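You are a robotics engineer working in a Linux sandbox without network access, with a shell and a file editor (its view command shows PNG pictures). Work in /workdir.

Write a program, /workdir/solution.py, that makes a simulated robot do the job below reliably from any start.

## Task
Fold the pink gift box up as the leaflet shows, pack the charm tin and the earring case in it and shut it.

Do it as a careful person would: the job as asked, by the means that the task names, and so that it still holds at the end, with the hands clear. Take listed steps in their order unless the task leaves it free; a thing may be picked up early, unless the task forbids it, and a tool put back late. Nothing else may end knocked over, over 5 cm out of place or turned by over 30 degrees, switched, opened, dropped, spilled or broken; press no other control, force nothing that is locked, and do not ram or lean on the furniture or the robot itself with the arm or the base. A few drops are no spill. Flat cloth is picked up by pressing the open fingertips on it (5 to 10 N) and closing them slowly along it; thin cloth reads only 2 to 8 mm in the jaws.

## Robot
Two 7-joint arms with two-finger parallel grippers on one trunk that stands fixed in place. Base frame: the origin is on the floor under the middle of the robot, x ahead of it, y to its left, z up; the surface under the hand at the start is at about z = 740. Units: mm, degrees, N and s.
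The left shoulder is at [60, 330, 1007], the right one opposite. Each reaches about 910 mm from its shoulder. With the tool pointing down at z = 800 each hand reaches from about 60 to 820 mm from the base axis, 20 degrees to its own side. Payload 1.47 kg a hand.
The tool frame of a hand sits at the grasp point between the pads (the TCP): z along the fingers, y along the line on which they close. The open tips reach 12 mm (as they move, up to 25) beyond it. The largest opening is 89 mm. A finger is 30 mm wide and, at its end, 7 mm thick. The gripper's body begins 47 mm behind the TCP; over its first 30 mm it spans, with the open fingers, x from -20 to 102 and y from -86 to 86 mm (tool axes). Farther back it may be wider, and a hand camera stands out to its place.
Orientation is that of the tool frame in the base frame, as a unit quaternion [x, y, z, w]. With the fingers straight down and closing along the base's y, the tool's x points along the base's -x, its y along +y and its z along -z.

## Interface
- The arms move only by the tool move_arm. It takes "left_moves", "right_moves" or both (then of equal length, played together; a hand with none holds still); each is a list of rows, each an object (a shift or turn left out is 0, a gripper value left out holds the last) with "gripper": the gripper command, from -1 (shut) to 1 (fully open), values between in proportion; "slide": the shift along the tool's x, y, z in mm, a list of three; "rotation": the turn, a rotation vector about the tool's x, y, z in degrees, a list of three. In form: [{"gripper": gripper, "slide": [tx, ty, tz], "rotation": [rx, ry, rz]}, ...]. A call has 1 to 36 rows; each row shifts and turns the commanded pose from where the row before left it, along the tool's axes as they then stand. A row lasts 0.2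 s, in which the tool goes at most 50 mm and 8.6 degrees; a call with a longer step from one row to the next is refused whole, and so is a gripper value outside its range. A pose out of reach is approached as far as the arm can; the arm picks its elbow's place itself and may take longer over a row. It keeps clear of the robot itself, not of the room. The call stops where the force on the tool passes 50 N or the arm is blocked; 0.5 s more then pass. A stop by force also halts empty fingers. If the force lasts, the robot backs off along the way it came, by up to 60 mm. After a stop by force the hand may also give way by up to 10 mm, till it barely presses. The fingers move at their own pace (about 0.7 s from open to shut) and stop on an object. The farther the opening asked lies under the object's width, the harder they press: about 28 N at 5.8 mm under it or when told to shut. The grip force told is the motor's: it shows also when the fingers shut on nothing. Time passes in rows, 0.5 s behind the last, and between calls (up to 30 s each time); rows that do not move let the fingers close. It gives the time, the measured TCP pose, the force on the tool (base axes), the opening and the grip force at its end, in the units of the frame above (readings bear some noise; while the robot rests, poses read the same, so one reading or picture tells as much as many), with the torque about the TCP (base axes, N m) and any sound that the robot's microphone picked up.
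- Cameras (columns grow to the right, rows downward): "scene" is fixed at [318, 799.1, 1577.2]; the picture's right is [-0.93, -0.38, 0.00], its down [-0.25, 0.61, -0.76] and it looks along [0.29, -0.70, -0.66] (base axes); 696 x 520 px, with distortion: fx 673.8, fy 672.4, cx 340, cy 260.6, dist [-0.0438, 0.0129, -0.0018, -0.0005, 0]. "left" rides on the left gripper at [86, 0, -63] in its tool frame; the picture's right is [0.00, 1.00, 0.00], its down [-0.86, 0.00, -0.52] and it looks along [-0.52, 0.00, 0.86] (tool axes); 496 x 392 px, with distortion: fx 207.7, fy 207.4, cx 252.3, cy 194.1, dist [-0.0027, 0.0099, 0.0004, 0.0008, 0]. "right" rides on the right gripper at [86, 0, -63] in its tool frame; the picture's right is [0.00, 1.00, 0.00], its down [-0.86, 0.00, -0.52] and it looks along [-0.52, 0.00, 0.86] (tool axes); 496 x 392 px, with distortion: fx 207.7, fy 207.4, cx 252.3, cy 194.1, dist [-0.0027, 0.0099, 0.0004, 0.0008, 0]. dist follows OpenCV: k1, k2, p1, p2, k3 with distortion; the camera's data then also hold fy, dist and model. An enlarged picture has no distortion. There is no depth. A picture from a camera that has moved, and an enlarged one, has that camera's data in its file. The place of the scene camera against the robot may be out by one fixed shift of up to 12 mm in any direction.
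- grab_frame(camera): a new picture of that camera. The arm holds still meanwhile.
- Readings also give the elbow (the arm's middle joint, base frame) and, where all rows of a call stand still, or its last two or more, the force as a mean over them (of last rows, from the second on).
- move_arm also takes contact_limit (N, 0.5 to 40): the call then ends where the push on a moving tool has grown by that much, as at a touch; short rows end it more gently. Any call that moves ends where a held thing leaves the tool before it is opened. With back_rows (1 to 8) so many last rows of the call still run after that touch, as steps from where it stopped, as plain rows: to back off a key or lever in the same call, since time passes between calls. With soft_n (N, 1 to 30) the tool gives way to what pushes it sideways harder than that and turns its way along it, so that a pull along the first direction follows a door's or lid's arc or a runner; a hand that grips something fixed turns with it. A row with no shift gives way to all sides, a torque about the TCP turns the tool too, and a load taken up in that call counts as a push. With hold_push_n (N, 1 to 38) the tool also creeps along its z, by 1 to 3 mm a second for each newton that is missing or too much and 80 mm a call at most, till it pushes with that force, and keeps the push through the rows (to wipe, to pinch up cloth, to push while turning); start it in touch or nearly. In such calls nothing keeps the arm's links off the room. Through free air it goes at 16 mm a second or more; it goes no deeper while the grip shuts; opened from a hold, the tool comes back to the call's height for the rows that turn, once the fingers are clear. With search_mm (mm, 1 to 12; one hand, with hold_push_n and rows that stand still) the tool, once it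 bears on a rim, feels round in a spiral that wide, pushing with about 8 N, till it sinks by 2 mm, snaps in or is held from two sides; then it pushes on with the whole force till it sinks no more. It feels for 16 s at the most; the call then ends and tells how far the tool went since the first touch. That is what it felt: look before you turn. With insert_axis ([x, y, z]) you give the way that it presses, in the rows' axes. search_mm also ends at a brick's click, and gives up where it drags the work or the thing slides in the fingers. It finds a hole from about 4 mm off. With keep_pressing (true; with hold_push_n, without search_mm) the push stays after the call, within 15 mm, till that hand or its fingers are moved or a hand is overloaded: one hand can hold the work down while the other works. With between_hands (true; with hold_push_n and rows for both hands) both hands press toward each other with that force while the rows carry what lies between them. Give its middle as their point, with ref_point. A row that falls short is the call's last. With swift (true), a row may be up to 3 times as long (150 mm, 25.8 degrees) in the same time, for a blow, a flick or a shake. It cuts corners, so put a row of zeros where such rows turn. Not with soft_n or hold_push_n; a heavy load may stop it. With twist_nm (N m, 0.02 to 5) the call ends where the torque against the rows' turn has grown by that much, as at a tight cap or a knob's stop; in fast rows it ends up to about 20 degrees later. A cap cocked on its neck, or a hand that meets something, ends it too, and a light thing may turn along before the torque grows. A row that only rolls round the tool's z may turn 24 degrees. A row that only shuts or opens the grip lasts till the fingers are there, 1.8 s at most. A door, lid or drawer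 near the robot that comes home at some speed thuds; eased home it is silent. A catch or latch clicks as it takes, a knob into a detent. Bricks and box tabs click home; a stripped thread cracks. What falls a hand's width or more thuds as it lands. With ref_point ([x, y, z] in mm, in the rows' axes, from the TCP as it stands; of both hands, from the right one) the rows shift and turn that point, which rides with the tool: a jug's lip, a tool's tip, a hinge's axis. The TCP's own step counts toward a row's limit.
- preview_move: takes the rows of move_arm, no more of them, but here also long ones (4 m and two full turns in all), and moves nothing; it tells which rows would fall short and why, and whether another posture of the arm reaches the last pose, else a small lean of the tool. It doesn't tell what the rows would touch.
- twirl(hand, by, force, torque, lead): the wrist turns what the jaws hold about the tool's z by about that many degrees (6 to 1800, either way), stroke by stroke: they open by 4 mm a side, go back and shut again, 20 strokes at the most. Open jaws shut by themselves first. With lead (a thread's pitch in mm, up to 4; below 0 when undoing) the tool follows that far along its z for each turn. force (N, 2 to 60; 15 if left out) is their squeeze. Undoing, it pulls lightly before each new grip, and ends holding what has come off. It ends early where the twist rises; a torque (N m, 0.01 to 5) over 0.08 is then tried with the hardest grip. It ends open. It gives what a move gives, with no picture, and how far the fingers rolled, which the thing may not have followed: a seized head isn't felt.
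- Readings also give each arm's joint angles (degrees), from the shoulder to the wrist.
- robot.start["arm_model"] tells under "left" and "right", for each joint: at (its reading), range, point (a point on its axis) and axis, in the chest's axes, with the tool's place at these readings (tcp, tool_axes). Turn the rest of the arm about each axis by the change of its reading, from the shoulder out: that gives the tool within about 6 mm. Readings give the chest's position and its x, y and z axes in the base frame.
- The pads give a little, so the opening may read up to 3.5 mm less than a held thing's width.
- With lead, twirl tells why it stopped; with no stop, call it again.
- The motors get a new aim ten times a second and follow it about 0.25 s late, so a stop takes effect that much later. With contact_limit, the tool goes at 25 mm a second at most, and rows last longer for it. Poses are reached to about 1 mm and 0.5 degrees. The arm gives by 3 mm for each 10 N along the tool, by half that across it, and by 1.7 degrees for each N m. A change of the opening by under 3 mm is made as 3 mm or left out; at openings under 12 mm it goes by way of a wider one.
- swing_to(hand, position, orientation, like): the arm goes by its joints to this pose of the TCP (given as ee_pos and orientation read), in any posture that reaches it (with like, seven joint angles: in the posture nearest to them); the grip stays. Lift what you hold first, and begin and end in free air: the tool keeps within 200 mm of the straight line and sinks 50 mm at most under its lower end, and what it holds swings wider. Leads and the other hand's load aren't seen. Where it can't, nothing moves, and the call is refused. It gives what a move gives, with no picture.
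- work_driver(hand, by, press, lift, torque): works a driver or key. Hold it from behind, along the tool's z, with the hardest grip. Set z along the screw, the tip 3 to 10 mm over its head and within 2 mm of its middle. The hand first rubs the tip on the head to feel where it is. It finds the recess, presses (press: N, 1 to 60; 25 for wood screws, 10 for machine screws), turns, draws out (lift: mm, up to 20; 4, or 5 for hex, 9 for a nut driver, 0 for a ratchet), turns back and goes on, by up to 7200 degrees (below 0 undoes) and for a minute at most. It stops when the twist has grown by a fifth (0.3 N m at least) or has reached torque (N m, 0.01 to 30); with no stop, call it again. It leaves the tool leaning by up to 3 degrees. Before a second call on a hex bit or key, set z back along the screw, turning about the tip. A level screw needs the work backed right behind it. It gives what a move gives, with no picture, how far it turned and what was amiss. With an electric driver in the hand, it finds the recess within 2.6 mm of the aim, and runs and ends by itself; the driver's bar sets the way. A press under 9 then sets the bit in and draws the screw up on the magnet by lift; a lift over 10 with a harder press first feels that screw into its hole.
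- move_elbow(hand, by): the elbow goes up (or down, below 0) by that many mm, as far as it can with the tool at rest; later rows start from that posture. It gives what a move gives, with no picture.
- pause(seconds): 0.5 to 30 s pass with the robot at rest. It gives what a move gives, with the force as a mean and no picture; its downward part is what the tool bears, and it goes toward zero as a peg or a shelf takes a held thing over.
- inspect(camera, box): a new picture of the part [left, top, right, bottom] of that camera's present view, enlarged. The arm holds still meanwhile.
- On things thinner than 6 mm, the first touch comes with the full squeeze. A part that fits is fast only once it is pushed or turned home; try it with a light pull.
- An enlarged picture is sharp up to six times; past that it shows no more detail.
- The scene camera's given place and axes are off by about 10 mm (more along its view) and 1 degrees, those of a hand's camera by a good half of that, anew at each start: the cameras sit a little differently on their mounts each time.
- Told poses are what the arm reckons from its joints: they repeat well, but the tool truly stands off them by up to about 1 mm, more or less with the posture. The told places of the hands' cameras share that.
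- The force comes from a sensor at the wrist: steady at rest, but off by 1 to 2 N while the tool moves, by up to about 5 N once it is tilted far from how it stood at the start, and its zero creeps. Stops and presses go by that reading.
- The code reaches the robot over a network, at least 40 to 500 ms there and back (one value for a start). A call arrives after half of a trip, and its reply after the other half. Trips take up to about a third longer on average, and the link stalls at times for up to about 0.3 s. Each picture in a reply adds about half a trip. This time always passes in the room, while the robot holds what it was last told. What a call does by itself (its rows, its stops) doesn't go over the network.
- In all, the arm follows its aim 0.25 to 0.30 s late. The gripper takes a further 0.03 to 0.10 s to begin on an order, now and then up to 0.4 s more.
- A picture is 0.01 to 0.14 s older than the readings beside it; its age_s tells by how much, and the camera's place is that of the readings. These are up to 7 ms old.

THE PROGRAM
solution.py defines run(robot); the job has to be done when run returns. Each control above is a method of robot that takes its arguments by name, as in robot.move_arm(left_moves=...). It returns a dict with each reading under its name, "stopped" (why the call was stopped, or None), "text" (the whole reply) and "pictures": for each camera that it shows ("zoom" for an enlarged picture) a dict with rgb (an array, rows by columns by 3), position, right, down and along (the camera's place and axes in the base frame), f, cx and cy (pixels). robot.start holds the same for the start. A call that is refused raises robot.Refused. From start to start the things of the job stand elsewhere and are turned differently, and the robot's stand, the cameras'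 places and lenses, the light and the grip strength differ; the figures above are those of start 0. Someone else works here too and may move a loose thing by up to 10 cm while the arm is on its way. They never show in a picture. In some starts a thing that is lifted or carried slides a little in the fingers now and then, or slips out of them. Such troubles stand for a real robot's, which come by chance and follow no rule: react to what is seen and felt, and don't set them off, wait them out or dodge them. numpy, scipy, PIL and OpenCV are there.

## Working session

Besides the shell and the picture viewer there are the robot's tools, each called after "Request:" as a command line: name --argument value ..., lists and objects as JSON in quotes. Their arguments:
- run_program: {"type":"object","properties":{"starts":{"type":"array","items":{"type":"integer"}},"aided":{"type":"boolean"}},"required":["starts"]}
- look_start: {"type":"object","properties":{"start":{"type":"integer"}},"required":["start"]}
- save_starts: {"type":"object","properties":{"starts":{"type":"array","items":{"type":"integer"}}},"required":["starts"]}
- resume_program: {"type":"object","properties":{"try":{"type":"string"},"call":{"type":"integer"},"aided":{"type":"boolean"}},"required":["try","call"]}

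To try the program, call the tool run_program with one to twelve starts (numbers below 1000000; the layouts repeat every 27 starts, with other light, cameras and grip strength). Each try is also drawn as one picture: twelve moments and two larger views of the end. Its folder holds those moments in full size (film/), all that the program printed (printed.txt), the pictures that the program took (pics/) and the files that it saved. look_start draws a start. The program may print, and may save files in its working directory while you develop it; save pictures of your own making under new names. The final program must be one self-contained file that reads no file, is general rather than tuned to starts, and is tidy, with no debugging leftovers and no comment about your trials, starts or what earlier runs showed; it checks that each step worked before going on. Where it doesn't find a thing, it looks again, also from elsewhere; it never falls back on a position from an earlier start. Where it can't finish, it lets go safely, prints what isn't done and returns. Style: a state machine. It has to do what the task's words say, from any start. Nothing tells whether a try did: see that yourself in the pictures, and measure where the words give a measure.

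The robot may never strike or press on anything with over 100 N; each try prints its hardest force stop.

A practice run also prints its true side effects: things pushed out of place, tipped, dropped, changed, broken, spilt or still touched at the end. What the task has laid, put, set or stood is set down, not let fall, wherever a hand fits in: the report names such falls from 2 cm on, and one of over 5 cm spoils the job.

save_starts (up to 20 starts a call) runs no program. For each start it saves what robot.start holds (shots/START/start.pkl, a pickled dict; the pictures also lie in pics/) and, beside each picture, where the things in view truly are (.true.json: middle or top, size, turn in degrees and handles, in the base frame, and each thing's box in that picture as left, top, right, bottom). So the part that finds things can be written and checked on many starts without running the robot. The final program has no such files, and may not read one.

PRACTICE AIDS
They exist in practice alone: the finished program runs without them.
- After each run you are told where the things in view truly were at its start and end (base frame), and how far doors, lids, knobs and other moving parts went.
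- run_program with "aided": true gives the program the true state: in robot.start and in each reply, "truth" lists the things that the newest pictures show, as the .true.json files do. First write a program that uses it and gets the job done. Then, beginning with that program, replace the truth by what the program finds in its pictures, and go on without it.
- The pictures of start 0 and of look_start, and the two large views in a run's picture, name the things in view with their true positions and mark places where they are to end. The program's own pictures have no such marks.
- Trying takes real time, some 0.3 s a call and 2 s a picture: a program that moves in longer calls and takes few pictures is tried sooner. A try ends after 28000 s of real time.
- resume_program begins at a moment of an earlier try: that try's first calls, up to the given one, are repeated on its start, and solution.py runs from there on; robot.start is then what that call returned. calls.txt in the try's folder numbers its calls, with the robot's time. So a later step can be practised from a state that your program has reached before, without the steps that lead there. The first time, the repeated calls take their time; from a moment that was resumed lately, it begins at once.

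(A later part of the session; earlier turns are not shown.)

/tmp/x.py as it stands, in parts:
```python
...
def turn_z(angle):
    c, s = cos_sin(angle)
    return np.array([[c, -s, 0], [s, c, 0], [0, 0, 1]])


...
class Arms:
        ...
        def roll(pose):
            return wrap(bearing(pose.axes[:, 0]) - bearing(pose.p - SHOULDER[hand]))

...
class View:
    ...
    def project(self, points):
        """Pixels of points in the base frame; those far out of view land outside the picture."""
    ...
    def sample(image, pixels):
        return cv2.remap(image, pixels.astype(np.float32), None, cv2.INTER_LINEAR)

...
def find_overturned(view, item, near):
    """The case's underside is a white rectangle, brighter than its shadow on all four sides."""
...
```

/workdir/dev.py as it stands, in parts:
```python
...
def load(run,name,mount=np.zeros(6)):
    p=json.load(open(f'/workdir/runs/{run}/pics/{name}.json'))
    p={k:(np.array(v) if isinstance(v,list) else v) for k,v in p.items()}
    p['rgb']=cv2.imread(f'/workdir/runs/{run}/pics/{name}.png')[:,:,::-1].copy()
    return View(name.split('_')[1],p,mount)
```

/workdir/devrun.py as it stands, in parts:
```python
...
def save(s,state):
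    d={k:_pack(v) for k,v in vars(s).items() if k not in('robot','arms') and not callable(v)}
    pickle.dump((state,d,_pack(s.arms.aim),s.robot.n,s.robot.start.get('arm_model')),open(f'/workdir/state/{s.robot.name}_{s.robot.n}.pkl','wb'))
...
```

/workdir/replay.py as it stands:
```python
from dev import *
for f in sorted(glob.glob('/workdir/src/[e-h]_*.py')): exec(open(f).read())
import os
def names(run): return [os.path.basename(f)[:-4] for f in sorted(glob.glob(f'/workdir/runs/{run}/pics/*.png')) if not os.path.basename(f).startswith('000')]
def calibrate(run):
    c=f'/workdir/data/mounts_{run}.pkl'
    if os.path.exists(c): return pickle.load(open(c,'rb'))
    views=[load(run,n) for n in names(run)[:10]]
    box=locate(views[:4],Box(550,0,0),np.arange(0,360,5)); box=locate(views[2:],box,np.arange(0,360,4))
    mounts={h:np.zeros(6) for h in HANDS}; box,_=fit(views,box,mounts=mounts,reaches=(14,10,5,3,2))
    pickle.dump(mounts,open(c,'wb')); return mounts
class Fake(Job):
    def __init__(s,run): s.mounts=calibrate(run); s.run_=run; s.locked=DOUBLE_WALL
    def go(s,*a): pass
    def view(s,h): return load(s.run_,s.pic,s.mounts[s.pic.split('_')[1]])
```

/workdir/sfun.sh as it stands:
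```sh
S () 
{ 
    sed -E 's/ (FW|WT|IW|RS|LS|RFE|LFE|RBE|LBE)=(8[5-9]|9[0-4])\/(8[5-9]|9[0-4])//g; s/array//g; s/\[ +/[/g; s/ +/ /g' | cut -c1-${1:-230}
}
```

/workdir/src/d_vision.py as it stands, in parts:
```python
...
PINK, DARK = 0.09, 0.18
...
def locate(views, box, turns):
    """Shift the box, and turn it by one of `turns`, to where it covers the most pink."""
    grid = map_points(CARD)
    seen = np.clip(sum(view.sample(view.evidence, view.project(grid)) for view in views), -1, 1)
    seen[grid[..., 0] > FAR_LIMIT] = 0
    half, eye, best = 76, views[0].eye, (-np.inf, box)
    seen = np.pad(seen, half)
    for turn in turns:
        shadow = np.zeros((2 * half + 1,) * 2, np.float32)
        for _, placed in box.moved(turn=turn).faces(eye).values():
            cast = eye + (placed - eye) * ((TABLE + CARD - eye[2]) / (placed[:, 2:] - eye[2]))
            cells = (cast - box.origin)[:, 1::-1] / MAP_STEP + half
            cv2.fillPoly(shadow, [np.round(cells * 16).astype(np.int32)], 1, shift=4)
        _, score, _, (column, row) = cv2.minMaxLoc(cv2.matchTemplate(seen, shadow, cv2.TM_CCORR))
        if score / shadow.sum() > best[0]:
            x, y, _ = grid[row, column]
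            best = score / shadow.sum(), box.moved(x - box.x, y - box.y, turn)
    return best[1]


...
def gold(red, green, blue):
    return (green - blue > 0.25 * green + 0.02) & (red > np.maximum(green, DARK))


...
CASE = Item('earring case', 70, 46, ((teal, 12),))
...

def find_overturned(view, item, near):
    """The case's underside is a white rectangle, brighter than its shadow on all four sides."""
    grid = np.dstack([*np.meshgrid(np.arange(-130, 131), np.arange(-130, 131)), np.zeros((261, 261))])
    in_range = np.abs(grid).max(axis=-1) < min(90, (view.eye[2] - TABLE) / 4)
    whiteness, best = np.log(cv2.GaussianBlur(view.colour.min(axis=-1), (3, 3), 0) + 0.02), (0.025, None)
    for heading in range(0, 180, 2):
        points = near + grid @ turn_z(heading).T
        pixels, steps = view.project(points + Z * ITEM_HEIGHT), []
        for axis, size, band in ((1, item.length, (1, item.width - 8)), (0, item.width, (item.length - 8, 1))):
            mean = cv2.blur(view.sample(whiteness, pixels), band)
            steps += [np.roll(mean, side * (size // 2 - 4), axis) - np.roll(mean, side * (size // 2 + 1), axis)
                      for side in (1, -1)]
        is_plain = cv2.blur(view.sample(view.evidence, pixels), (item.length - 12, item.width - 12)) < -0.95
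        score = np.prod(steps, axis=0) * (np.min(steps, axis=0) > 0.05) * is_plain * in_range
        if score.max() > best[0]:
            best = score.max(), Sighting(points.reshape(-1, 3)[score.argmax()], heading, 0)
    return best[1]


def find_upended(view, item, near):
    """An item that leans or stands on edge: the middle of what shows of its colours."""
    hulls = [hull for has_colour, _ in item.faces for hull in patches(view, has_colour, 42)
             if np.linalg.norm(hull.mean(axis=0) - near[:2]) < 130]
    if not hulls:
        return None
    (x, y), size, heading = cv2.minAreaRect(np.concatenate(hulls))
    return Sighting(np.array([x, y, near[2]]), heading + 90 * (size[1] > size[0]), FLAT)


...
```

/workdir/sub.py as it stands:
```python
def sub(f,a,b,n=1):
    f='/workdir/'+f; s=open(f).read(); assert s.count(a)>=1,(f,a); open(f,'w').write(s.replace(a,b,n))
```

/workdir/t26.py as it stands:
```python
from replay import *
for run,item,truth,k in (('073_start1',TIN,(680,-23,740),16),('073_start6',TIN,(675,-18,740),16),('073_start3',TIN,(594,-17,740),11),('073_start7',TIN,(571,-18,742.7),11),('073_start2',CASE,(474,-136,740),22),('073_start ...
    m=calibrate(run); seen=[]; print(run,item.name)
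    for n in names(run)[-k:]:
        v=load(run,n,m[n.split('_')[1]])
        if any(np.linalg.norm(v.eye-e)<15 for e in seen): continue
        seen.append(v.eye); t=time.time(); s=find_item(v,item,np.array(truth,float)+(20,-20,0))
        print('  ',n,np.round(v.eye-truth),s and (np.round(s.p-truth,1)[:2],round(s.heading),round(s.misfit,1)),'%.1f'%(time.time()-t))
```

View /workdir/my/c11a.png

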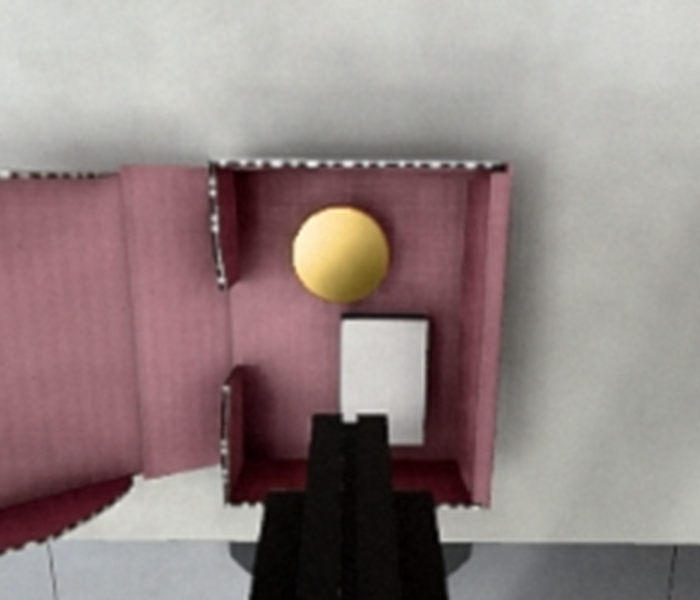

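```bash
cd /workdir; cat > t28.py <<'E'
from replay import *
run='074_start1'; m=calibrate(run)
v=load(run,'683_left',m['left'])
np.set_printoptions(precision=2,suppress=True,linewidth=200)
for x in range(228,268,2): c=v.colour[166,x]; print(x,c,round((c[1]-c[2])/c[1],2),v.picture['rgb'][166,x])
E
python t28.py; . ./sfun.sh; for n in 102 111 110 105 108; do echo "--- $n"; sed -n '/== raise_back_wall/,$p' logs/$n.txt | sed -E 's/\| true.*//' | grep -E 'TROUBLE|search|DROP|==|stroke\[' | sed -E 's/ (l|r)\[.*//' | S 170; done
```

```text
228 [0.56 0.37 0.37] 0.0 [119  79  77]
230 [0.56 0.41 0.34] 0.18 [119  89  71]
232 [1.19 1.11 0.97] 0.12 [255 239 204]
234 [1.19 1.1  0.93] 0.16 [254 237 195]
236 [1.18 1.07 0.88] 0.18 [253 231 185]
238 [1.18 1.06 0.82] 0.22 [253 228 173]
240 [1.16 1.03 0.75] 0.27 [249 221 158]
242 [1.15 1.   0.68] 0.32 [246 216 143]
244 [1.13 0.98 0.63] 0.36 [243 211 132]
246 [1.09 0.94 0.57] 0.4 [234 202 119]
248 [1.02 0.86 0.51] 0.42 [219 186 106]
250 [0.94 0.79 0.44] 0.44 [202 171  93]
252 [0.87 0.72 0.4 ] 0.45 [186 156  84]
254 [0.81 0.68 0.36] 0.47 [174 147  76]
256 [0.75 0.62 0.31] 0.5 [161 133  65]
258 [0.71 0.58 0.28] 0.52 [152 125  59]
260 [0.7  0.56 0.28] 0.5 [150 121  59]
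262 [0.56 0.38 0.22] 0.4 [120  81  47]
264 [0.38 0.18 0.2 ] -0.08 [81 39 41]
266 [0.47 0.27 0.31] -0.13 [100  59  65]
--- 102
240 == raise_back_wall -> pack_tin 
253 !! DROP charm tin (95, 3)
255 pack_tin TROUBLE the charm tin is not in the fingers 
262 search[('charm', ([675.5, -21.2]), 6.9, [676.0, -20.0, 748.0]), ('earri', ([589.4, -329.5]), 2.6, [590.0, -328.0, 748.0])] 
266 search[('charm', ([675.4, -20.8]), 8.1, [676.0, -20.0, 748.0]), ('earri', ([589.4, -329.5]), 2.6, [590.0, -328.0, 748.0])] 
270 search[('charm', ([675.4, -20.9]), 7.6, [676.0, -20.0, 748.0]), ('earri', ([589.4, -329.5]), 2.6, [590.0, -328.0, 748.0])] 
274 search[('charm', ([675.4, -20.5]), 7.7, [676.0, -20.0, 748.0]), ('earri', ([589.4, -329.5]), 2.6, [590.0, -328.0, 748.0])] 
278 search[('charm', ([675.4, -20.6]), 7.5, [676.0, -20.0, 748.0]), ('earri', ([589.4, -329.5]), 2.6, [590.0, -328.0, 748.0])] 
282 search[('charm', ([675.5, -20.8]), 7.7, [676.0, -20.0, 748.0]), ('earri', ([589.4, -329.5]), 2.6, [590.0, -328.0, 748.0])] 
286 search[('charm', ([675.6, -20.3]), 7.6, [676.0, -20.0, 748.0]), ('earri', ([589.4, -329.5]), 2.6, [590.0, -328.0, 748.0])] 
290 search[('charm', ([675.5, -20.3]), 7.8, [676.0, -20.0, 748.0]), ('earri', ([589.4, -329.5]), 2.6, [590.0, -328.0, 748.0])] 
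294 search[('charm', ([675.2, -20.1]), 8.0, [676.0, -20.0, 748.0]), ('earri', ([589.4, -329.5]), 2.6, [590.0, -328.0, 748.0])] 
294 take TROUBLE the charm tin does not lie free to be taken 
294 pack_tin TROUBLE the charm tin does not lie free to be taken 
303 search[('charm', ([675.1, -20.8]), 7.4, [676.0, -20.0, 748.0]), ('earri', ([589.4, -329.5]), 2.6, [590.0, -328.0, 748.0])] 
318 search[('charm', ([671.1, 65. ]), 7.9, [672.0, 66.0, 748.0]), ('earri', ([589.4, -329.5]), 2.6, [590.0, -328.0, 748.0])] 
329 !! DROP charm tin (65, 3)
331 pack_tin TROUBLE the charm tin is not in the fingers 
338 search[('charm', ([514.4, -20.7]), 2.0, [516.0, -20.0, 751.0]), ('earri', ([589.4, -329.5]), 2.6, [590.0, -328.0, 748.0])] 
348 stroke[('charm', ([538.4, -21. ]), inf, [540.0, -23.0, 751.0]), ('earri', ([589.4, -329.5]), 2.6, [590.0, -328.0, 748.0])]
354 search[('charm', ([539. , -23.3]), 0.5, [540.0, -23.0, 751.0]), ('earri', ([589.4, -329.5]), 2.6, [590.0, -328.0, 748.0])] 
354 == pack_tin -> pack_case 
366 !! DROP earring case (-31, -70)
368 pack_case TROUBLE the earring case is not in the fingers 
377 search[('charm', ([539. , -23.3]), 0.5, [540.0, -23.0, 751.0]), ('earri', ([469.6, -132.8]), 0, [471.0, -92.0, 815.0])] 
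381 stroke[('charm', ([539. , -23.3]), 0.5, [540.0, -23.0, 751.0]), ('earri', ([469.3, -169.6]), inf, [470.0, -166.0, 748.0])]
383 search[('charm', ([539. , -23.3]), 0.5, [540.0, -23.0, 751.0]), ('earri', ([469.3, -166.6]), 0, [470.0, -166.0, 748.0])] 
393 !! DROP earring case (-31, -45)
395 pack_case TROUBLE the earring case is not in the fingers 
404 search[('charm', ([539. , -23.3]), 0.5, [540.0, -23.0, 751.0]), ('earri', ([466.3, -19.4]), 0.4, [468.0, -20.0, 751.0])] 
404 == pack_case -> check_contents 
406 search[('charm', ([539.4, -24. ]), 0.5, [540.0, -23.0, 751.0]), ('earri', ([466.3, -19.4]), 0.4, [468.0, -20.0, 751.0])] 
410 search[('charm', ([539.4, -24. ]), 0.5, [540.0, -23.0, 751.0]), ('earri', ([466.4, -20.4]), 2.2, [468.0, -20.0, 751.0])] 
410 == check_contents -> shut_lid 
435 == shut_lid -> END 
--- 111
255 == raise_back_wall -> pack_tin 
268 !! DROP charm tin (90, 3)
270 pack_tin TROUBLE the charm tin is not in the fingers 
277 search[('charm', ([668.5, -15.3]), 5.4, [669.0, -16.0, 748.0]), ('earri', ([566.2, -352.5]), 2.7, [566.0, -351.0, 748.0])] 
299 !! DROP charm tin (70, 3)
301 pack_tin TROUBLE the charm tin is not in the fingers 
308 search[('charm', ([516.4, -17.7]), 2.2, [518.0, -19.0, 751.0]), ('earri', ([566.2, -352.5]), 2.7, [566.0, -351.0, 748.0])] 
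318 stroke[('charm', ([539.9, -18.7]), inf, [542.0, -21.0, 751.0]), ('earri', ([566.2, -352.5]), 2.7, [566.0, -351.0, 748.0])]
324 search[('charm', ([540.9, -20.6]), 0.7, [542.0, -21.0, 751.0]), ('earri', ([566.2, -352.5]), 2.7, [566.0, -351.0, 748.0])] 
324 == pack_tin -> pack_case 
340 !! DROP earring case (-31, -82)
342 pack_case TROUBLE the earring case is not in the fingers 
351 search[('charm', ([540.9, -20.6]), 0.7, [542.0, -21.0, 751.0]), ('earri', ([481. , -114.8]), 12.0, [481.0, -111.0, 763.0])] 
355 stroke[('charm', ([540.9, -20.6]), 0.7, [542.0, -21.0, 751.0]), ('earri', ([481.6, -169.4]), inf, [482.0, -145.0, 748.0])]
357 search[('charm', ([540.9, -20.6]), 0.7, [542.0, -21.0, 751.0]), ('earri', ([481.9, -145.3]), 0, [482.0, -145.0, 748.0])] 
361 stroke[('charm', ([540.9, -20.6]), 0.7, [542.0, -21.0, 751.0]), ('earri', ([482.2, -169.4]), inf, [484.0, -168.0, 748.0])]
363 search[('charm', ([540.9, -20.6]), 0.7, [542.0, -21.0, 751.0]), ('earri', ([483.1, -168.3]), 0, [484.0, -168.0, 748.0])] 
373 !! DROP earring case (-31, -50)
375 pack_case TROUBLE the earring case is not in the fingers 
384 search[('charm', ([540.9, -20.6]), 0.7, [542.0, -21.0, 751.0]), ('earri', ([470.4, -67.1]), 12.0, [472.0, -63.0, 766.0])] 
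394 stroke[('charm', ([540.9, -20.6]), 0.7, [543.0, -21.0, 751.0]), ('earri', ([471.1, -18.6]), inf, [473.0, -32.0, 751.0])]
400 search[('charm', ([540.9, -20.6]), 0.7, [543.0, -21.0, 751.0]), ('earri', ([471.6, -32.5]), 1.3, [473.0, -32.0, 751.0])] 
400 == pack_case -> check_contents 
402 search[('charm', ([541.2, -20.3]), 0.0, [543.0, -21.0, 751.0]), ('earri', ([471.6, -32.5]), 1.3, [473.0, -32.0, 751.0])] 
406 search[('charm', ([541.2, -20.3]), 0.0, [543.0, -21.0, 751.0]), ('earri', ([472.3, -33.6]), 1.2, [473.0, -32.0, 751.0])] 
406 == check_contents -> shut_lid 
431 == shut_lid -> END 
--- 110
248 == raise_back_wall -> pack_tin 
261 !! DROP charm tin (82, 3)
263 pack_tin TROUBLE the charm tin is not in the fingers 
270 search[('earri', ([505.6, -335.9]), 1.9, [506.0, -335.0, 748.0]), ('charm', ([644.2, -21.4]), 3.9, [644.0, -21.0, 748.0])] 
274 stroke[('earri', ([505.6, -335.9]), 1.9, [506.0, -335.0, 748.0]), ('charm', ([667.4, -21.4]), inf, [665.0, -23.0, 748.0])]
276 search[('earri', ([505.6, -335.9]), 1.9, [506.0, -335.0, 748.0]), ('charm', ([666.1, -22.3]), 5.1, [665.0, -23.0, 748.0])] 
305 == pack_tin -> pack_case 
317 !! DROP earring case (-31, -100)
319 pack_case TROUBLE the earring case is not in the fingers 
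328 search[('earri', ([475.2, -124.8]), 3.7, [475.0, -125.0, 748.0]), ('charm', ([542.9, -21.6]), 4.5, [542.0, -21.0, 751.0])] 
332 stroke[('earri', ([475.1, -171. ]), inf, [476.0, -168.0, 748.0]), ('charm', ([542.9, -21.6]), 4.5, [542.0, -21.0, 751.0])]
334 search[('earri', ([475.3, -168.4]), 2.5, [476.0, -168.0, 748.0]), ('charm', ([542.9, -21.6]), 4.5, [542.0, -21.0, 751.0])] 
344 !! DROP earring case (-31, -66)
346 pack_case TROUBLE the earring case is not in the fingers 
355 search[('earri', ([476.4, -109.5]), 12.0, [476.0, -105.0, 763.0]), ('charm', ([542.9, -21.6]), 4.5, [542.0, -21.0, 751.0])] 
359 stroke[('earri', ([476.3, -172.5]), inf, [475.0, -123.0, 748.0]), ('charm', ([542.9, -21.6]), 4.5, [542.0, -21.0, 751.0])]
361 search[('earri', ([475.1, -122.4]), 0, [475.0, -123.0, 748.0]), ('charm', ([542.9, -21.6]), 4.5, [542.0, -21.0, 751.0])] 
365 stroke[('earri', ([475. , -172.5]), inf, [477.0, -170.0, 748.0]), ('charm', ([542.9, -21.6]), 4.5, [542.0, -21.0, 751.0])]
411 search TROUBLE the earring case is not to be seen 
411 take TROUBLE the earring case is not to be seen 
411 pack_case TROUBLE the earring case is not to be seen 
439 search[('earri', ([474.3, -20.1]), 0, [474.0, -20.0, 751.0]), ('charm', ([542.9, -21.6]), 4.5, [542.0, -21.0, 751.0])] 
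439 == pack_case -> check_contents 
441 search[('earri', ([474.3, -20.1]), 0, [474.0, -20.0, 751.0]), ('charm', ([542.4, -20.8]), 2.1, [542.0, -21.0, 751.0])] 
443 search[('earri', ([474.3, -20.1]), 0, [474.0, -20.0, 751.0]), ('charm', ([542.4, -20.8]), 2.1, [542.0, -21.0, 751.0])] 
443 == check_contents -> shut_lid 
469 == shut_lid -> END 
--- 105
271 == raise_back_wall -> pack_tin 
284 !! DROP charm tin (75, 3)
286 pack_tin TROUBLE the charm tin is not in the fingers 
293 search[('earri', ([505.1, -352.8]), 2.9, [505.0, -352.0, 748.0]), ('charm', ([569.9, -17.9]), 12.0, [568.0, -19.0, 768.0])] 
303 stroke[('earri', ([505.1, -352.8]), 2.9, [505.0, -352.0, 748.0]), ('charm', ([543.2, -18.7]), inf, [539.0, -22.0, 751.0])]
309 search[('earri', ([505.1, -352.8]), 2.9, [505.0, -352.0, 748.0]), ('charm', ([539. , -21.5]), 4.0, [539.0, -22.0, 751.0])] 
309 == pack_tin -> pack_case 
321 !! DROP earring case (-31, -73)
323 pack_case TROUBLE the earring case is not in the fingers 
332 search[('earri', ([476. , -135.5]), 0, [477.0, -93.0, 814.0]), ('charm', ([539. , -21.5]), 4.0, [539.0, -22.0, 751.0])] 
336 stroke[('earri', ([475.9, -167.4]), inf, [479.0, -165.0, 748.0]), ('charm', ([539. , -21.5]), 4.0, [539.0, -22.0, 751.0])]
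384 search TROUBLE the earring case is not to be seen 
384 take TROUBLE the earring case is not to be seen 
384 pack_case TROUBLE the earring case is not to be seen 
401 !! DROP earring case (-31, -40)
403 pack_case TROUBLE the earring case is not in the fingers 
412 search[('earri', ([474.2, -13.2]), 0.5, [475.0, -14.0, 751.0]), ('charm', ([539. , -21.5]), 4.0, [539.0, -22.0, 751.0])] 
412 == pack_case -> check_contents 
414 search[('earri', ([474.2, -13.2]), 0.5, [475.0, -14.0, 751.0]), ('charm', ([537.9, -24. ]), 8.2, [539.0, -22.0, 751.0])] 
418 search[('earri', ([475.1, -13.2]), 1.2, [475.0, -14.0, 751.0]), ('charm', ([537.9, -24. ]), 8.2, [539.0, -22.0, 751.0])] 
418 == check_contents -> shut_lid 
443 == shut_lid -> END 
--- 108
235 == raise_back_wall -> pack_tin 
248 !! DROP charm tin (104, 3)
250 pack_tin TROUBLE the charm tin is not in the fingers 
257 search[('charm', ([682.6, -17.6]), 3.8, [681.0, -20.0, 748.0]), ('earri', ([550.9, -320.7]), 3.3, [551.0, -321.0, 748.0])] 
279 !! DROP charm tin (78, 3)
281 pack_tin TROUBLE the charm tin is not in the fingers 
288 search[('charm', ([565.8, -18.7]), 12.0, [566.0, -20.0, 768.0]), ('earri', ([550.9, -320.7]), 3.3, [551.0, -321.0, 748.0])] 
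298 stroke[('charm', ([543.8, -19.5]), inf, [535.0, -22.0, 751.0]), ('earri', ([550.9, -320.7]), 3.3, [551.0, -321.0, 748.0])]
304 search[('charm', ([536.4, -20.1]), 2.6, [535.0, -22.0, 751.0]), ('earri', ([550.9, -320.7]), 3.3, [551.0, -321.0, 748.0])] 
304 == pack_tin -> pack_case 
316 !! DROP earring case (-31, -85)
318 pack_case TROUBLE the earring case is not in the fingers 
329 search[('charm', ([536.4, -20.1]), 2.6, [535.0, -22.0, 751.0]), ('earri', ([477., -154.]), 0, [476.0, -155.0, 748.0])] 
333 stroke[('charm', ([536.4, -20.1]), 2.6, [535.0, -22.0, 751.0]), ('earri', ([477. , -169.1]), inf, [478.0, -169.0, 748.0])]
381 search TROUBLE the earring case is not to be seen 
381 take TROUBLE the earring case is not to be seen 
381 pack_case TROUBLE the earring case is not to be seen 
398 !! DROP earring case (-31, -64)
401 pack_case TROUBLE the earring case is not in the fingers 
410 search[('charm', ([536.4, -20.1]), 2.6, [535.0, -22.0, 751.0]), ('earri', ([478.7, -29.2]), 3.6, [480.0, -32.0, 761.0])] 
410 == pack_case -> check_contents 
414 search[('charm', ([537.2, -20.2]), 3.0, [535.0, -22.0, 751.0]), ('earri', ([478.7, -29.2]), 3.6, [480.0, -32.0, 761.0])] 
418 search[('charm', ([537.2, -20.2]), 3.0, [535.0, -22.0, 751.0]), ('earri', ([478. , -31.7]), 2.6, [480.0, -32.0, 761.0])] 
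418 == check_contents -> shut_lid 
443 == shut_lid -> END 
```

```bash
cd /workdir; cat > t28.py <<'E'
from replay import *
for run,truth in (('074_start6',(477,-170,740)),('074_start7',(479,-165,740)),('074_start10',(478,-169,740))):
    m=calibrate(run); ns=names(run); out=[]
    for n in ns:
        if int(n.split('_')[0])<330: continue
        v=load(run,n,m[n.split('_')[1]])
        if np.linalg.norm(v.eye[:2]-np.array(truth[:2])-(40,0))<30 or (v.eye[2]<1000 and np.linalg.norm(v.eye[:2]-truth[:2])<120):
            s=find_overturned(v,CASE,np.array(truth,float))
            print(run,n,np.round(v.eye-truth),s and np.round(s.p-truth))
E
python t28.py
```

```text
074_start6 364_right [ 85.   3. 162.] None
074_start6 383_right [ 37.  -4. 347.] None
074_start6 385_right [ 86.   4. 152.] None
074_start6 392_right [ 85.   4. 162.] None
074_start6 412_right [ 38.  -5. 346.] [-2. 48.  0.]
074_start6 418_right [ 39.  -4. 346.] None
074_start6 420_right [ 64. -12. 346.] None
074_start6 473_right [ 85.  -7. 151.] [ 1. -0.  0.]
074_start6 480_right [ 84.   5. 162.] None
074_start7 367_right [ 78.   3. 161.] None
074_start7 386_right [ 32.  -3. 343.] None
074_start7 388_right [ 56. -16. 343.] None
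074_start7 444_right [ 79.  -3. 147.] [1. 0. 0.]
074_start7 451_right [ 78.   3. 159.] None
074_start10 363_right [ 81.   9. 153.] None
074_start10 378_right [ 59.  -9. 337.] [-1. 15.  0.]
074_start10 384_right [ 38.   2. 336.] None
074_start10 386_right [ 61.  -9. 337.] None
074_start10 441_right [ 84.   3. 143.] [2. 1. 0.]
074_start10 449_right [ 81.  10. 155.] None
```

```bash
cd /workdir; python - <<'E'
from PIL import Image
fs=['074_start6/pics/412_right','074_start6/pics/418_right','074_start7/pics/386_right','074_start10/pics/378_right','074_start10/pics/384_right','074_start10/pics/441_right']
c=Image.new('RGB',(1500,900))
for k,f in enumerate(fs):
    i=Image.open(f'/workdir/runs/{f}.png').convert('RGB').crop((152,120,352,300)).resize((500,450),Image.LANCZOS); c.paste(i,(k%3*500,k//3*450))
c.save('my/c11b.png')
E
```

```text
(no output)
```

View /workdir/my/c11b.png

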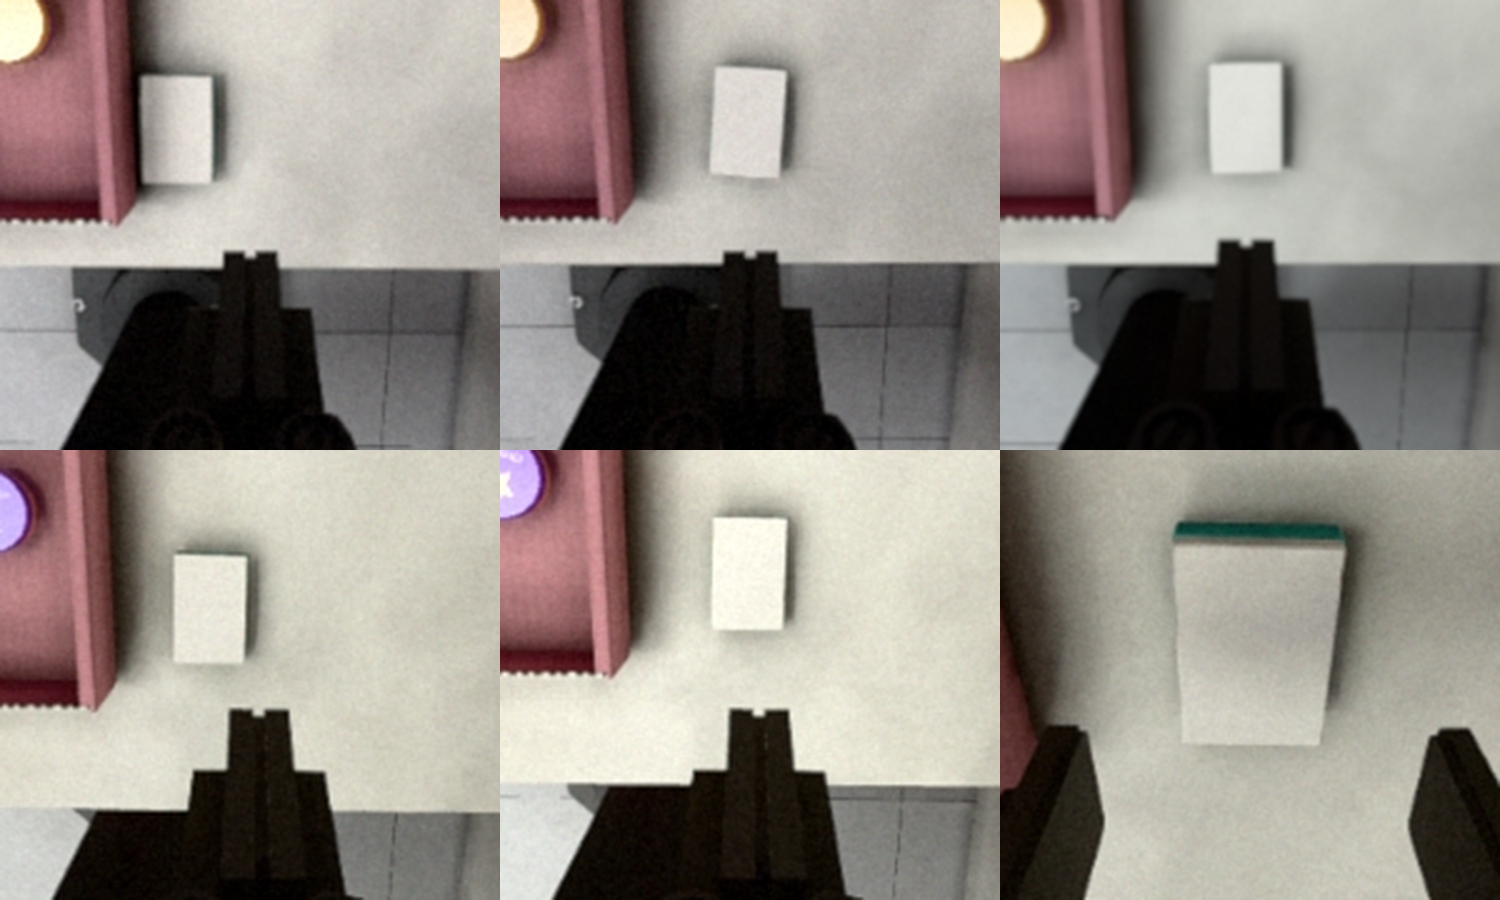

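```bash
cd /workdir; cat > t29.py <<'E'
from replay import *
import inspect,re
src=open('src/d_vision.py').read()
f=src[src.index('def find_overturned'):src.index('def find_upended')]
f=f.replace('(0.025, None)','(0, None)').replace('return best[1]','return best').replace('find_overturned','fo')
exec(f)
from multiprocessing import Pool
def job(a):
    run,n,near=a
    m=calibrate(run); v=load(run,n,m[n.split('_')[1]])
    if near is None: near=np.r_[v.eye[:2]-(40,0),740]
    s,x=fo(v,CASE,np.array(near,float))
    return run,n,np.round(v.eye),round(float(s)**.25,3),x and np.round(x.p[:2])
jobs=[]
for run,lo,hi in (('074_start6',405,480),('074_start7',378,450),('074_start10',370,446)):
    for n in names(run):
        if lo<int(n.split('_')[0])<hi: jobs.append((run,n,None))
with Pool(8) as p:
    for r in p.map(job,jobs): print(*r)
E
nproc; time python t29.py
```

```text
2
074_start6 412_right [ 515. -175. 1086.] 0.697 [ 475. -123.]
074_start6 418_right [ 516. -174. 1086.] 0.388 [ 477. -170.]
074_start6 420_right [ 541. -182. 1086.] 0.376 [ 477. -170.]
074_start6 422_right [ 640. -181. 1086.] 0.348 [ 502. -131.]
074_start6 426_left [ 540.    3. 1078.] 0.398 [403.  71.]
074_start6 430_right [ 539. -364. 1087.] 0.0 None
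074_start6 435_left [ 641.    2. 1079.] 0.0 None
074_start6 439_right [ 741. -183. 1086.] 0.0 None
074_start6 441_right [ 639. -363. 1086.] 0.0 None
074_start6 445_left [ 741.    4. 1076.] 0.0 None
074_start6 449_right [ 739. -362. 1086.] 0.0 None
074_start6 453_left [ 540.  182. 1077.] 0.0 None
074_start6 455_left [ 641.  182. 1076.] 0.0 None
074_start6 458_left [ 741.  182. 1076.] 0.0 None
074_start6 460_left [ 540.  362. 1077.] 0.0 None
074_start6 462_left [ 640.  362. 1077.] 0.0 None
074_start6 464_left [ 740.  362. 1076.] 0.0 None
074_start6 469_left [ 555.  131. 1039.] 0.0 None
074_start6 473_right [ 562. -177.  891.] 0.064 [ 514. -158.]
074_start7 380_right [ 509.  -95. 1082.] 0.448 [ 476. -136.]
074_start7 386_right [ 511. -168. 1083.] 0.366 [ 402. -115.]
074_start7 388_right [ 535. -181. 1083.] 0.365 [ 478. -165.]
074_start7 391_right [ 636. -181. 1083.] 0.341 [ 507. -129.]
074_start7 395_left [ 536.    6. 1080.] 0.432 [402.  75.]
074_start7 399_right [ 518. -127. 1083.] 0.367 [ 478. -165.]
074_start7 401_right [ 534. -361. 1082.] 0.0 None
074_start7 405_left [ 636.    3. 1081.] 0.0 None
074_start7 409_right [ 734. -179. 1082.] 0.0 None
074_start7 411_right [ 635. -360. 1083.] 0.0 None
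074_start7 416_left [ 736.    5. 1079.] 0.0 None
074_start7 420_right [ 736. -361. 1080.] 0.0 None
074_start7 424_left [ 538.  184. 1081.] 0.0 None
074_start7 426_left [ 638.  184. 1080.] 0.0 None
074_start7 428_left [ 738.  184. 1079.] 0.0 None
074_start7 430_left [ 537.  364. 1080.] 0.0 None
074_start7 432_left [ 638.  364. 1080.] 0.0 None
074_start7 434_left [ 738.  364. 1079.] 0.0 None
074_start7 440_left [ 552.  139. 1042.] 0.0 None
074_start7 444_right [ 558. -168.  887.] 0.082 [ 488. -152.]
074_start10 371_left [ 559.  135. 1044.] 0.0 None
074_start10 376_right [ 512. -105. 1077.] 0.393 [ 476. -154.]
074_start10 378_right [ 537. -178. 1077.] 0.407 [ 477. -154.]
074_start10 384_right [ 516. -167. 1076.] 0.362 [ 478. -167.]
074_start10 386_right [ 539. -178. 1077.] 0.345 [ 479. -167.]
074_start10 388_right [ 639. -178. 1077.] 0.321 [ 487. -139.]
074_start10 392_left [ 543.    2. 1083.] 0.0 None
074_start10 397_right [ 526. -125. 1076.] 0.376 [ 478. -168.]
074_start10 399_right [ 539. -357. 1076.] 0.0 None
074_start10 403_left [ 643.    1. 1082.] 0.0 None
074_start10 407_right [ 739. -178. 1077.] 0.0 None
074_start10 409_right [ 638. -358. 1078.] 0.0 None
074_start10 413_left [ 743.    1. 1083.] 0.0 None
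074_start10 418_right [ 737. -360. 1078.] 0.0 None
074_start10 422_left [ 544.  181. 1082.] 0.0 None
074_start10 424_left [ 644.  181. 1081.] 0.0 None
074_start10 426_left [ 744.  180. 1081.] 0.0 None
074_start10 428_left [ 543.  361. 1082.] 0.0 None
074_start10 430_left [ 644.  361. 1081.] 0.0 None
074_start10 432_left [ 744.  360. 1081.] 0.0 None
074_start10 437_left [ 559.  134. 1043.] 0.0 None
074_start10 441_right [ 562. -166.  883.] 0.086 [ 479. -151.]
real	0m30.033s
user	0m57.194s
sys	0m0.908s
```

```bash
cd /workdir; cat > t29.py <<'E'
from replay import *
def fo(view, item, near):
    grid = np.dstack([*np.meshgrid(np.arange(-130, 131), np.arange(-130, 131)), np.zeros((261, 261))])
    in_range = np.abs(grid).max(axis=-1) < min(90, (view.eye[2] - TABLE) / 4)
    whiteness = np.log(cv2.GaussianBlur(view.colour.min(axis=-1), (3, 3), 0) + 0.02)
    best=[(0,None)]*3
    for heading in range(0, 180, 2):
        points = near + grid @ turn_z(heading).T
        pixels, steps, halves = view.project(points + Z * ITEM_HEIGHT), [], []
        w=view.sample(whiteness, pixels)
        for axis, size, band in ((1, item.length, (1, item.width - 8)), (0, item.width, (item.length - 8, 1))):
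            mean = cv2.blur(w, band)
            steps += [np.roll(mean, side * (size // 2 - 4), axis) - np.roll(mean, side * (size // 2 + 1), axis)
                      for side in (1, -1)]
            mean = cv2.blur(w, tuple(max(1,b//2) for b in band))
            for side in (1,-1):
                st=np.roll(mean, side * (size // 2 - 4), axis) - np.roll(mean, side * (size // 2 + 1), axis)
                halves+=[np.roll(st,e*(max(band)//4),1-axis) for e in (1,-1)]
        is_plain = cv2.blur(view.sample(view.evidence, pixels), (item.length - 12, item.width - 12)) < -0.95
        ok=is_plain*in_range
        hs=np.maximum(halves,1e-3)
        for k,score in enumerate((np.min(steps,axis=0)*ok,np.min(halves,axis=0)*ok,8/(1/hs).sum(axis=0)*ok)):
            if score.max() > best[k][0]:
                best[k] = score.max(), (*points.reshape(-1, 3)[score.argmax()][:2], heading)
    return best
from multiprocessing import Pool
def job(a):
    run,n,near=a
    m=calibrate(run); v=load(run,n,m[n.split('_')[1]])
    if near is None: near=np.r_[v.eye[:2]-((40,0) if v.eye[2]>1000 else (84,0)),740]
    r=fo(v,CASE,np.array(near,float))
    return run,n,np.round(v.eye),*[f'| {s:.3f} {np.round(x) if x else None}' for s,x in r]
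jobs=[]
for run,ns in (('074_start6','412 418 420 422 426 435 469 473 383 385'),('074_start7','380 386 388 391 395 399 440 444'),('074_start10','376 378 384 386 388 392 397 441'),('074_start1','683 681 633')):
    for n in names(run):
        if n.split('_')[0] in ns.split(): jobs.append((run,n,None))
with Pool(2) as p:
    for r in p.map(job,jobs): print(*r)
E
time python t29.py
```

```text
074_start6 383_right [ 514. -174. 1087.] | 0.142 [ 405. -121.   86.] | 0.059 [ 482. -127.   36.] | 0.103 [ 412. -128.   10.]
074_start6 385_right [ 563. -166.  892.] | 0.234 [ 479. -131.  170.] | 0.078 [ 479. -129.  152.] | 0.146 [ 479. -129.  152.]
074_start6 412_right [ 515. -175. 1086.] | 0.377 [ 473. -121.  174.] | 0.262 [ 475. -123.  172.] | 0.572 [ 475. -123.  178.]
074_start6 418_right [ 516. -174. 1086.] | 0.218 [ 476. -170.  176.] | 0.209 [ 476. -170.  174.] | 0.343 [ 477. -170.  176.]
074_start6 420_right [ 541. -182. 1086.] | 0.200 [ 476. -170.  176.] | 0.200 [ 476. -170.  176.] | 0.327 [ 476. -169.  176.]
074_start6 422_right [ 640. -181. 1086.] | 0.188 [ 518. -132.   32.] | 0.048 [ 506. -129.   24.] | 0.156 [ 505. -131.   24.]
074_start6 426_left [ 540.    3. 1078.] | 0.206 [405.  68. 100.] | 0.014 [404.  67. 102.] | 0.058 [404.  67. 102.]
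074_start6 435_left [ 641.    2. 1079.] | 0.011 [631.  50. 178.] | 0.007 [646.  53. 110.] | 0.012 [647.  53. 112.]
074_start6 469_left [ 555.  131. 1039.] | 0.000 None | 0.000 None | 0.003 [620. 122. 130.]
074_start6 473_right [ 562. -177.  891.] | 0.123 [ 476. -171.  176.] | 0.114 [ 477. -170.    0.] | 0.253 [ 477. -171.  176.]
074_start7 380_right [ 509.  -95. 1082.] | 0.228 [ 476. -134.    0.] | 0.227 [ 476. -135.    0.] | 0.404 [ 476. -136.    2.]
074_start7 386_right [ 511. -168. 1083.] | 0.199 [ 478. -164.    2.] | 0.200 [ 478. -164.    2.] | 0.313 [ 478. -165.    0.]
074_start7 388_right [ 535. -181. 1083.] | 0.198 [ 478. -166.    2.] | 0.182 [ 478. -165.    6.] | 0.313 [ 478. -165.    0.]
074_start7 391_right [ 636. -181. 1083.] | 0.156 [ 523. -128.   34.] | 0.047 [ 506. -125.   22.] | 0.155 [ 504. -126.   22.]
074_start7 395_left [ 536.    6. 1080.] | 0.204 [405.  75.  96.] | 0.009 [405.  75. 100.] | 0.052 [405.  76. 100.]
074_start7 399_right [ 518. -127. 1083.] | 0.229 [ 478. -163.    0.] | 0.229 [ 478. -165.    0.] | 0.347 [ 478. -165.    0.]
074_start7 440_left [ 552.  139. 1042.] | 0.000 None | 0.000 None | 0.000 None
074_start7 444_right [ 558. -168.  887.] | 0.123 [ 478. -164.    2.] | 0.124 [ 478. -164.    2.] | 0.257 [ 478. -165.    0.]
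074_start10 376_right [ 512. -105. 1077.] | 0.237 [ 475. -154.    0.] | 0.216 [ 475. -155.    0.] | 0.356 [ 476. -154.    0.]
074_start10 378_right [ 537. -178. 1077.] | 0.190 [ 477. -154.    0.] | 0.182 [ 477. -154.    2.] | 0.343 [ 477. -153.    0.]
074_start10 384_right [ 516. -167. 1076.] | 0.228 [ 478. -166.  178.] | 0.210 [ 478. -166.    0.] | 0.319 [ 478. -167.  178.]
074_start10 386_right [ 539. -178. 1077.] | 0.193 [ 477. -166.    0.] | 0.171 [ 477. -166.    0.] | 0.279 [ 478. -167.    0.]
074_start10 388_right [ 639. -178. 1077.] | 0.149 [ 520. -133.   38.] | 0.037 [ 494. -133.   24.] | 0.150 [ 487. -139.  116.]
074_start10 392_left [ 543.    2. 1083.] | 0.006 [404.  71. 100.] | 0.000 None | 0.006 [396.  53.  20.]
074_start10 397_right [ 526. -125. 1076.] | 0.216 [ 478. -167.    0.] | 0.215 [ 478. -168.    0.] | 0.352 [ 478. -167.    0.]
074_start10 441_right [ 562. -166.  883.] | 0.163 [ 479. -168.  178.] | 0.143 [ 479. -168.  178.] | 0.277 [ 479. -168.  178.]
074_start1 633_right [ 520.  -14. 1080.] | 0.541 [480. -19.   0.] | 0.513 [480. -19.   0.] | 0.609 [480. -19.   0.]
074_start1 681_left [ 555.  150. 1034.] | 0.000 None | 0.000 None | 0.000 None
074_start1 683_left [ 585.   -2. 1074.] | 0.366 [486. -18. 170.] | 0.211 [485. -18. 170.] | 0.382 [485. -18. 172.]
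real	0m17.509s
user	0m30.515s
sys	0m0.475s
```

```bash
cd /workdir; cp -r src src_ctx10; cat sub.py; python - <<'E'
from sub import sub
sub('src/d_vision.py','''    return (green - blue > 0.25 * green + 0.02) & (red > np.maximum(green, DARK))
''','''    least = np.interp(green, [0, 0.8, 1.1], [0.02, 0.22, 0.1])  # glare pales it
    return (green - blue > least) & (red > np.maximum(green, DARK))
''')
sub('src/d_vision.py','''brighter than its shadow on all four sides."""''','''brighter than its shadow along both halves of each side."""''')
sub('src/d_vision.py','+ 0.02), (0.025, None)','+ 0.02), (0.2, None)')
sub('src/d_vision.py','''        for axis, size, band in ((1, item.length, (1, item.width - 8)), (0, item.width, (item.length - 8, 1))):
            mean = cv2.blur(view.sample(whiteness, pixels), band)
            steps += [np.roll(mean, side * (size // 2 - 4), axis) - np.roll(mean, side * (size // 2 + 1), axis)
                      for side in (1, -1)]
''','''        for axis, size, half in ((1, item.length, item.width // 2 - 4), (0, item.width, item.length // 2 - 4)):
            mean = cv2.blur(view.sample(whiteness, pixels), (1, half) if axis else (half, 1))
            for side in (1, -1):
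                step = np.roll(mean, side * (size // 2 - 4), axis) - np.roll(mean, side * (size // 2 + 1), axis)
                steps += [np.roll(step, end * (half // 2), 1 - axis) for end in (1, -1)]
''')
sub('src/d_vision.py','''        score = np.prod(steps, axis=0) * (np.min(steps, axis=0) > 0.05) * is_plain * in_range
''','''        score = is_plain * in_range / np.mean(1 / np.maximum(steps, 0.001), axis=0)
''')
E
python t26.py
```

```text
def sub(f,a,b,n=1):
    f='/workdir/'+f; s=open(f).read(); assert s.count(a)>=1,(f,a); open(f,'w').write(s.replace(a,b,n))
073_start1 charm tin
   327_left [ 64. -37. 145.] (array([ 1.1, -0.5]), 119, 6.0) 0.1
   334_left [-132.  153.  293.] (array([-0.5,  1. ]), 147, 4.1) 0.0
073_start6 charm tin
   328_left [ 72. -36. 149.] (array([ 1.9, -0. ]), 109, 5.3) 0.0
   335_left [-118.  153.  298.] (array([-0.2,  1.3]), 144, 3.9) 0.0
073_start3 charm tin
   304_left [-45. 154. 308.] (array([1.9, 8.2]), 89, 12.0) 0.0
   306_left [ 30.   3. 348.] (array([0.3, 0.1]), 90, 12.0) 0.1
   310_right [   3. -115.  341.] (array([ 1.1, -5.8]), 91, 12.0) 0.1
   314_left [  3. 154. 345.] (array([0.6, 7.9]), 90, 12.0) 0.1
   318_right [ 144. -114.  340.] (array([ 7.1, -7. ]), 105, 12.0) 0.1
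   323_left [142. 152. 346.] (array([5.9, 8. ]), 85, 12.0) 0.1
   327_right [   5. -365.  342.] (array([  0.7, -33.8]), 91, 12.0) 0.1
   329_right [ 145. -366.  341.] (array([  6.7, -18.8]), 107, 12.0) 0.1
   333_left [  3. 403. 346.] None 0.1
   335_left [143. 403. 347.] (array([10.7, 34.8]), 71, 12.0) 0.1
073_start7 charm tin
   330_left [-17. 154. 297.] (array([3. , 6.5]), 94, 12.0) 0.1
   332_left [ 50.   2. 337.] (array([-0.7,  0.6]), 90, 12.0) 0.1
   337_right [  27. -113.  340.] (array([-0.4, -4.5]), 96, 12.0) 0.1
   341_left [ 28. 152. 338.] (array([1. , 5.8]), 90, 12.0) 0.1
   345_right [ 167. -114.  340.] (array([-3.5, -2.7]), 92, 12.0) 0.1
   349_left [167. 151. 337.] (array([-3.4,  4.1]), 90, 12.0) 0.1
   353_right [  24. -363.  341.] (array([  0.7, -25.1]), 92, 12.0) 0.1
   355_right [ 165. -362.  341.] (array([ -3.2, -11.5]), 91, 12.0) 0.1
   359_left [ 25. 403. 338.] None 0.1
   362_left [165. 403. 338.] None 0.1
073_start2 earring case
   641_right [ 263. -242.  333.] (array([-2.7, -0.8]), 2, 0) 0.9
   643_right [ 80.  27. 140.] (array([ 1., -1.]), 0, 0) 0.7
   645_right [ 50. -18. 334.] (array([-1., -1.]), 0, 0) 0.8
   647_right [122.   8. 333.] None 0.8
   649_right [261.   7. 333.] None 0.8
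   651_right [ 122. -243.  334.] (array([-2., -1.]), 0, 0) 0.8
   655_left [128. 269. 343.] None 0.8
073_start4 earring case
   360_left [ 77. 166. 302.] (array([-1.,  0.]), 0, 0) 0.7
   364_right [ 31. -36. 329.] (array([0., 0.]), 0, 0) 0.7
   366_right [122. -88. 329.] (array([0., 0.]), 0, 0) 0.8
   370_left [125. 166. 342.] (array([-1.3,  0.8]), 178, 0) 0.8
   375_right [263. -90. 329.] (array([-1.,  0.]), 0, 0) 0.8
   379_left [266. 167. 343.] (array([-2.,  1.]), 0, 0) 0.9
   383_right [ 122. -338.  328.] None 0.8
   385_right [ 263. -338.  327.] None 0.9
   389_left [126. 417. 342.] (array([11.1, 59.5]), 179, 12.0) 0.9
   391_left [266. 416. 342.] (array([1. , 5.5]), 24, 0) 0.8
073_start4 charm tin
   327_left [ 10. 142. 303.] (array([-15.9,   2.4]), 138, 4.0) 0.0
   340_left [ 39.   1. 341.] (array([-0. ,  0.2]), 91, 3.4) 0.0
   344_right [  79. -388.  134.] None 0.1
   352_right [   9. -139.  146.] (array([ -2.1, -38.2]), 146, 12.0) 0.1
   364_right [-36. -54. 329.] (array([1. , 0.8]), 91, 4.5) 0.0
   366_right [  55. -106.  329.] (array([-1. , -1.1]), 21, 3.7) 0.0
   370_left [ 58. 148. 342.] (array([-0.1, -0.8]), 39, 0.7) 0.0
   375_right [ 196. -108.  329.] (array([16.9, -8.8]), 154, 12.0) 0.0
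   379_left [199. 149. 343.] (array([-3.5, -0. ]), 90, 5.3) 0.0
   383_right [  55. -356.  328.] (array([0.6, 2.7]), 176, 3.7) 0.0
   385_right [ 196. -356.  327.] (array([ 13.5, -27. ]), 180, 12.0) 0.1
   389_left [ 59. 399. 342.] (array([ 0.6, 46. ]), 15, 12.0) 0.1
   391_left [199. 398. 342.] (array([-2.1, -3.1]), 1, 5.8) 0.0
073_start10 earring case
   350_left [ 82. 266. 301.] None 0.8
   354_right [ 36.  38. 337.] (array([0., 1.]), 0, 0) 0.8
   356_right [122.   7. 337.] None 0.8
   358_right [262.   6. 337.] None 0.9
   362_left [126. 266. 342.] None 0.9
   367_right [ 122. -243.  336.] (array([0.7, 1.7]), 178, 0) 0.9
   371_left [267. 268. 343.] None 0.9
   375_right [ 263. -244.  335.] (array([ 37.7, -40.9]), 31, 12.0) 0.9
   379_left [126. 514. 342.] None 0.9
   381_left [266. 514. 341.] None 0.9
073_start5 earring case
   647_left [127. 243. 334.] (array([ 2.2, -5.4]), 12, 12.0) 0.8
   651_right [ 127. -264.  350.] (array([  3. , -17.4]), 5, 12.0) 0.9
   653_right [ 83.  16. 153.] (array([ 5.7, -2.9]), 6, 12.0) 0.8
   655_right [ 34.   7. 350.] (array([ 0.5, -3.7]), 5, 12.0) 0.8
   657_right [128. -16. 350.] (array([15.8, -3.1]), 5, 12.0) 0.8
   659_right [268. -17. 350.] None 0.9
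```

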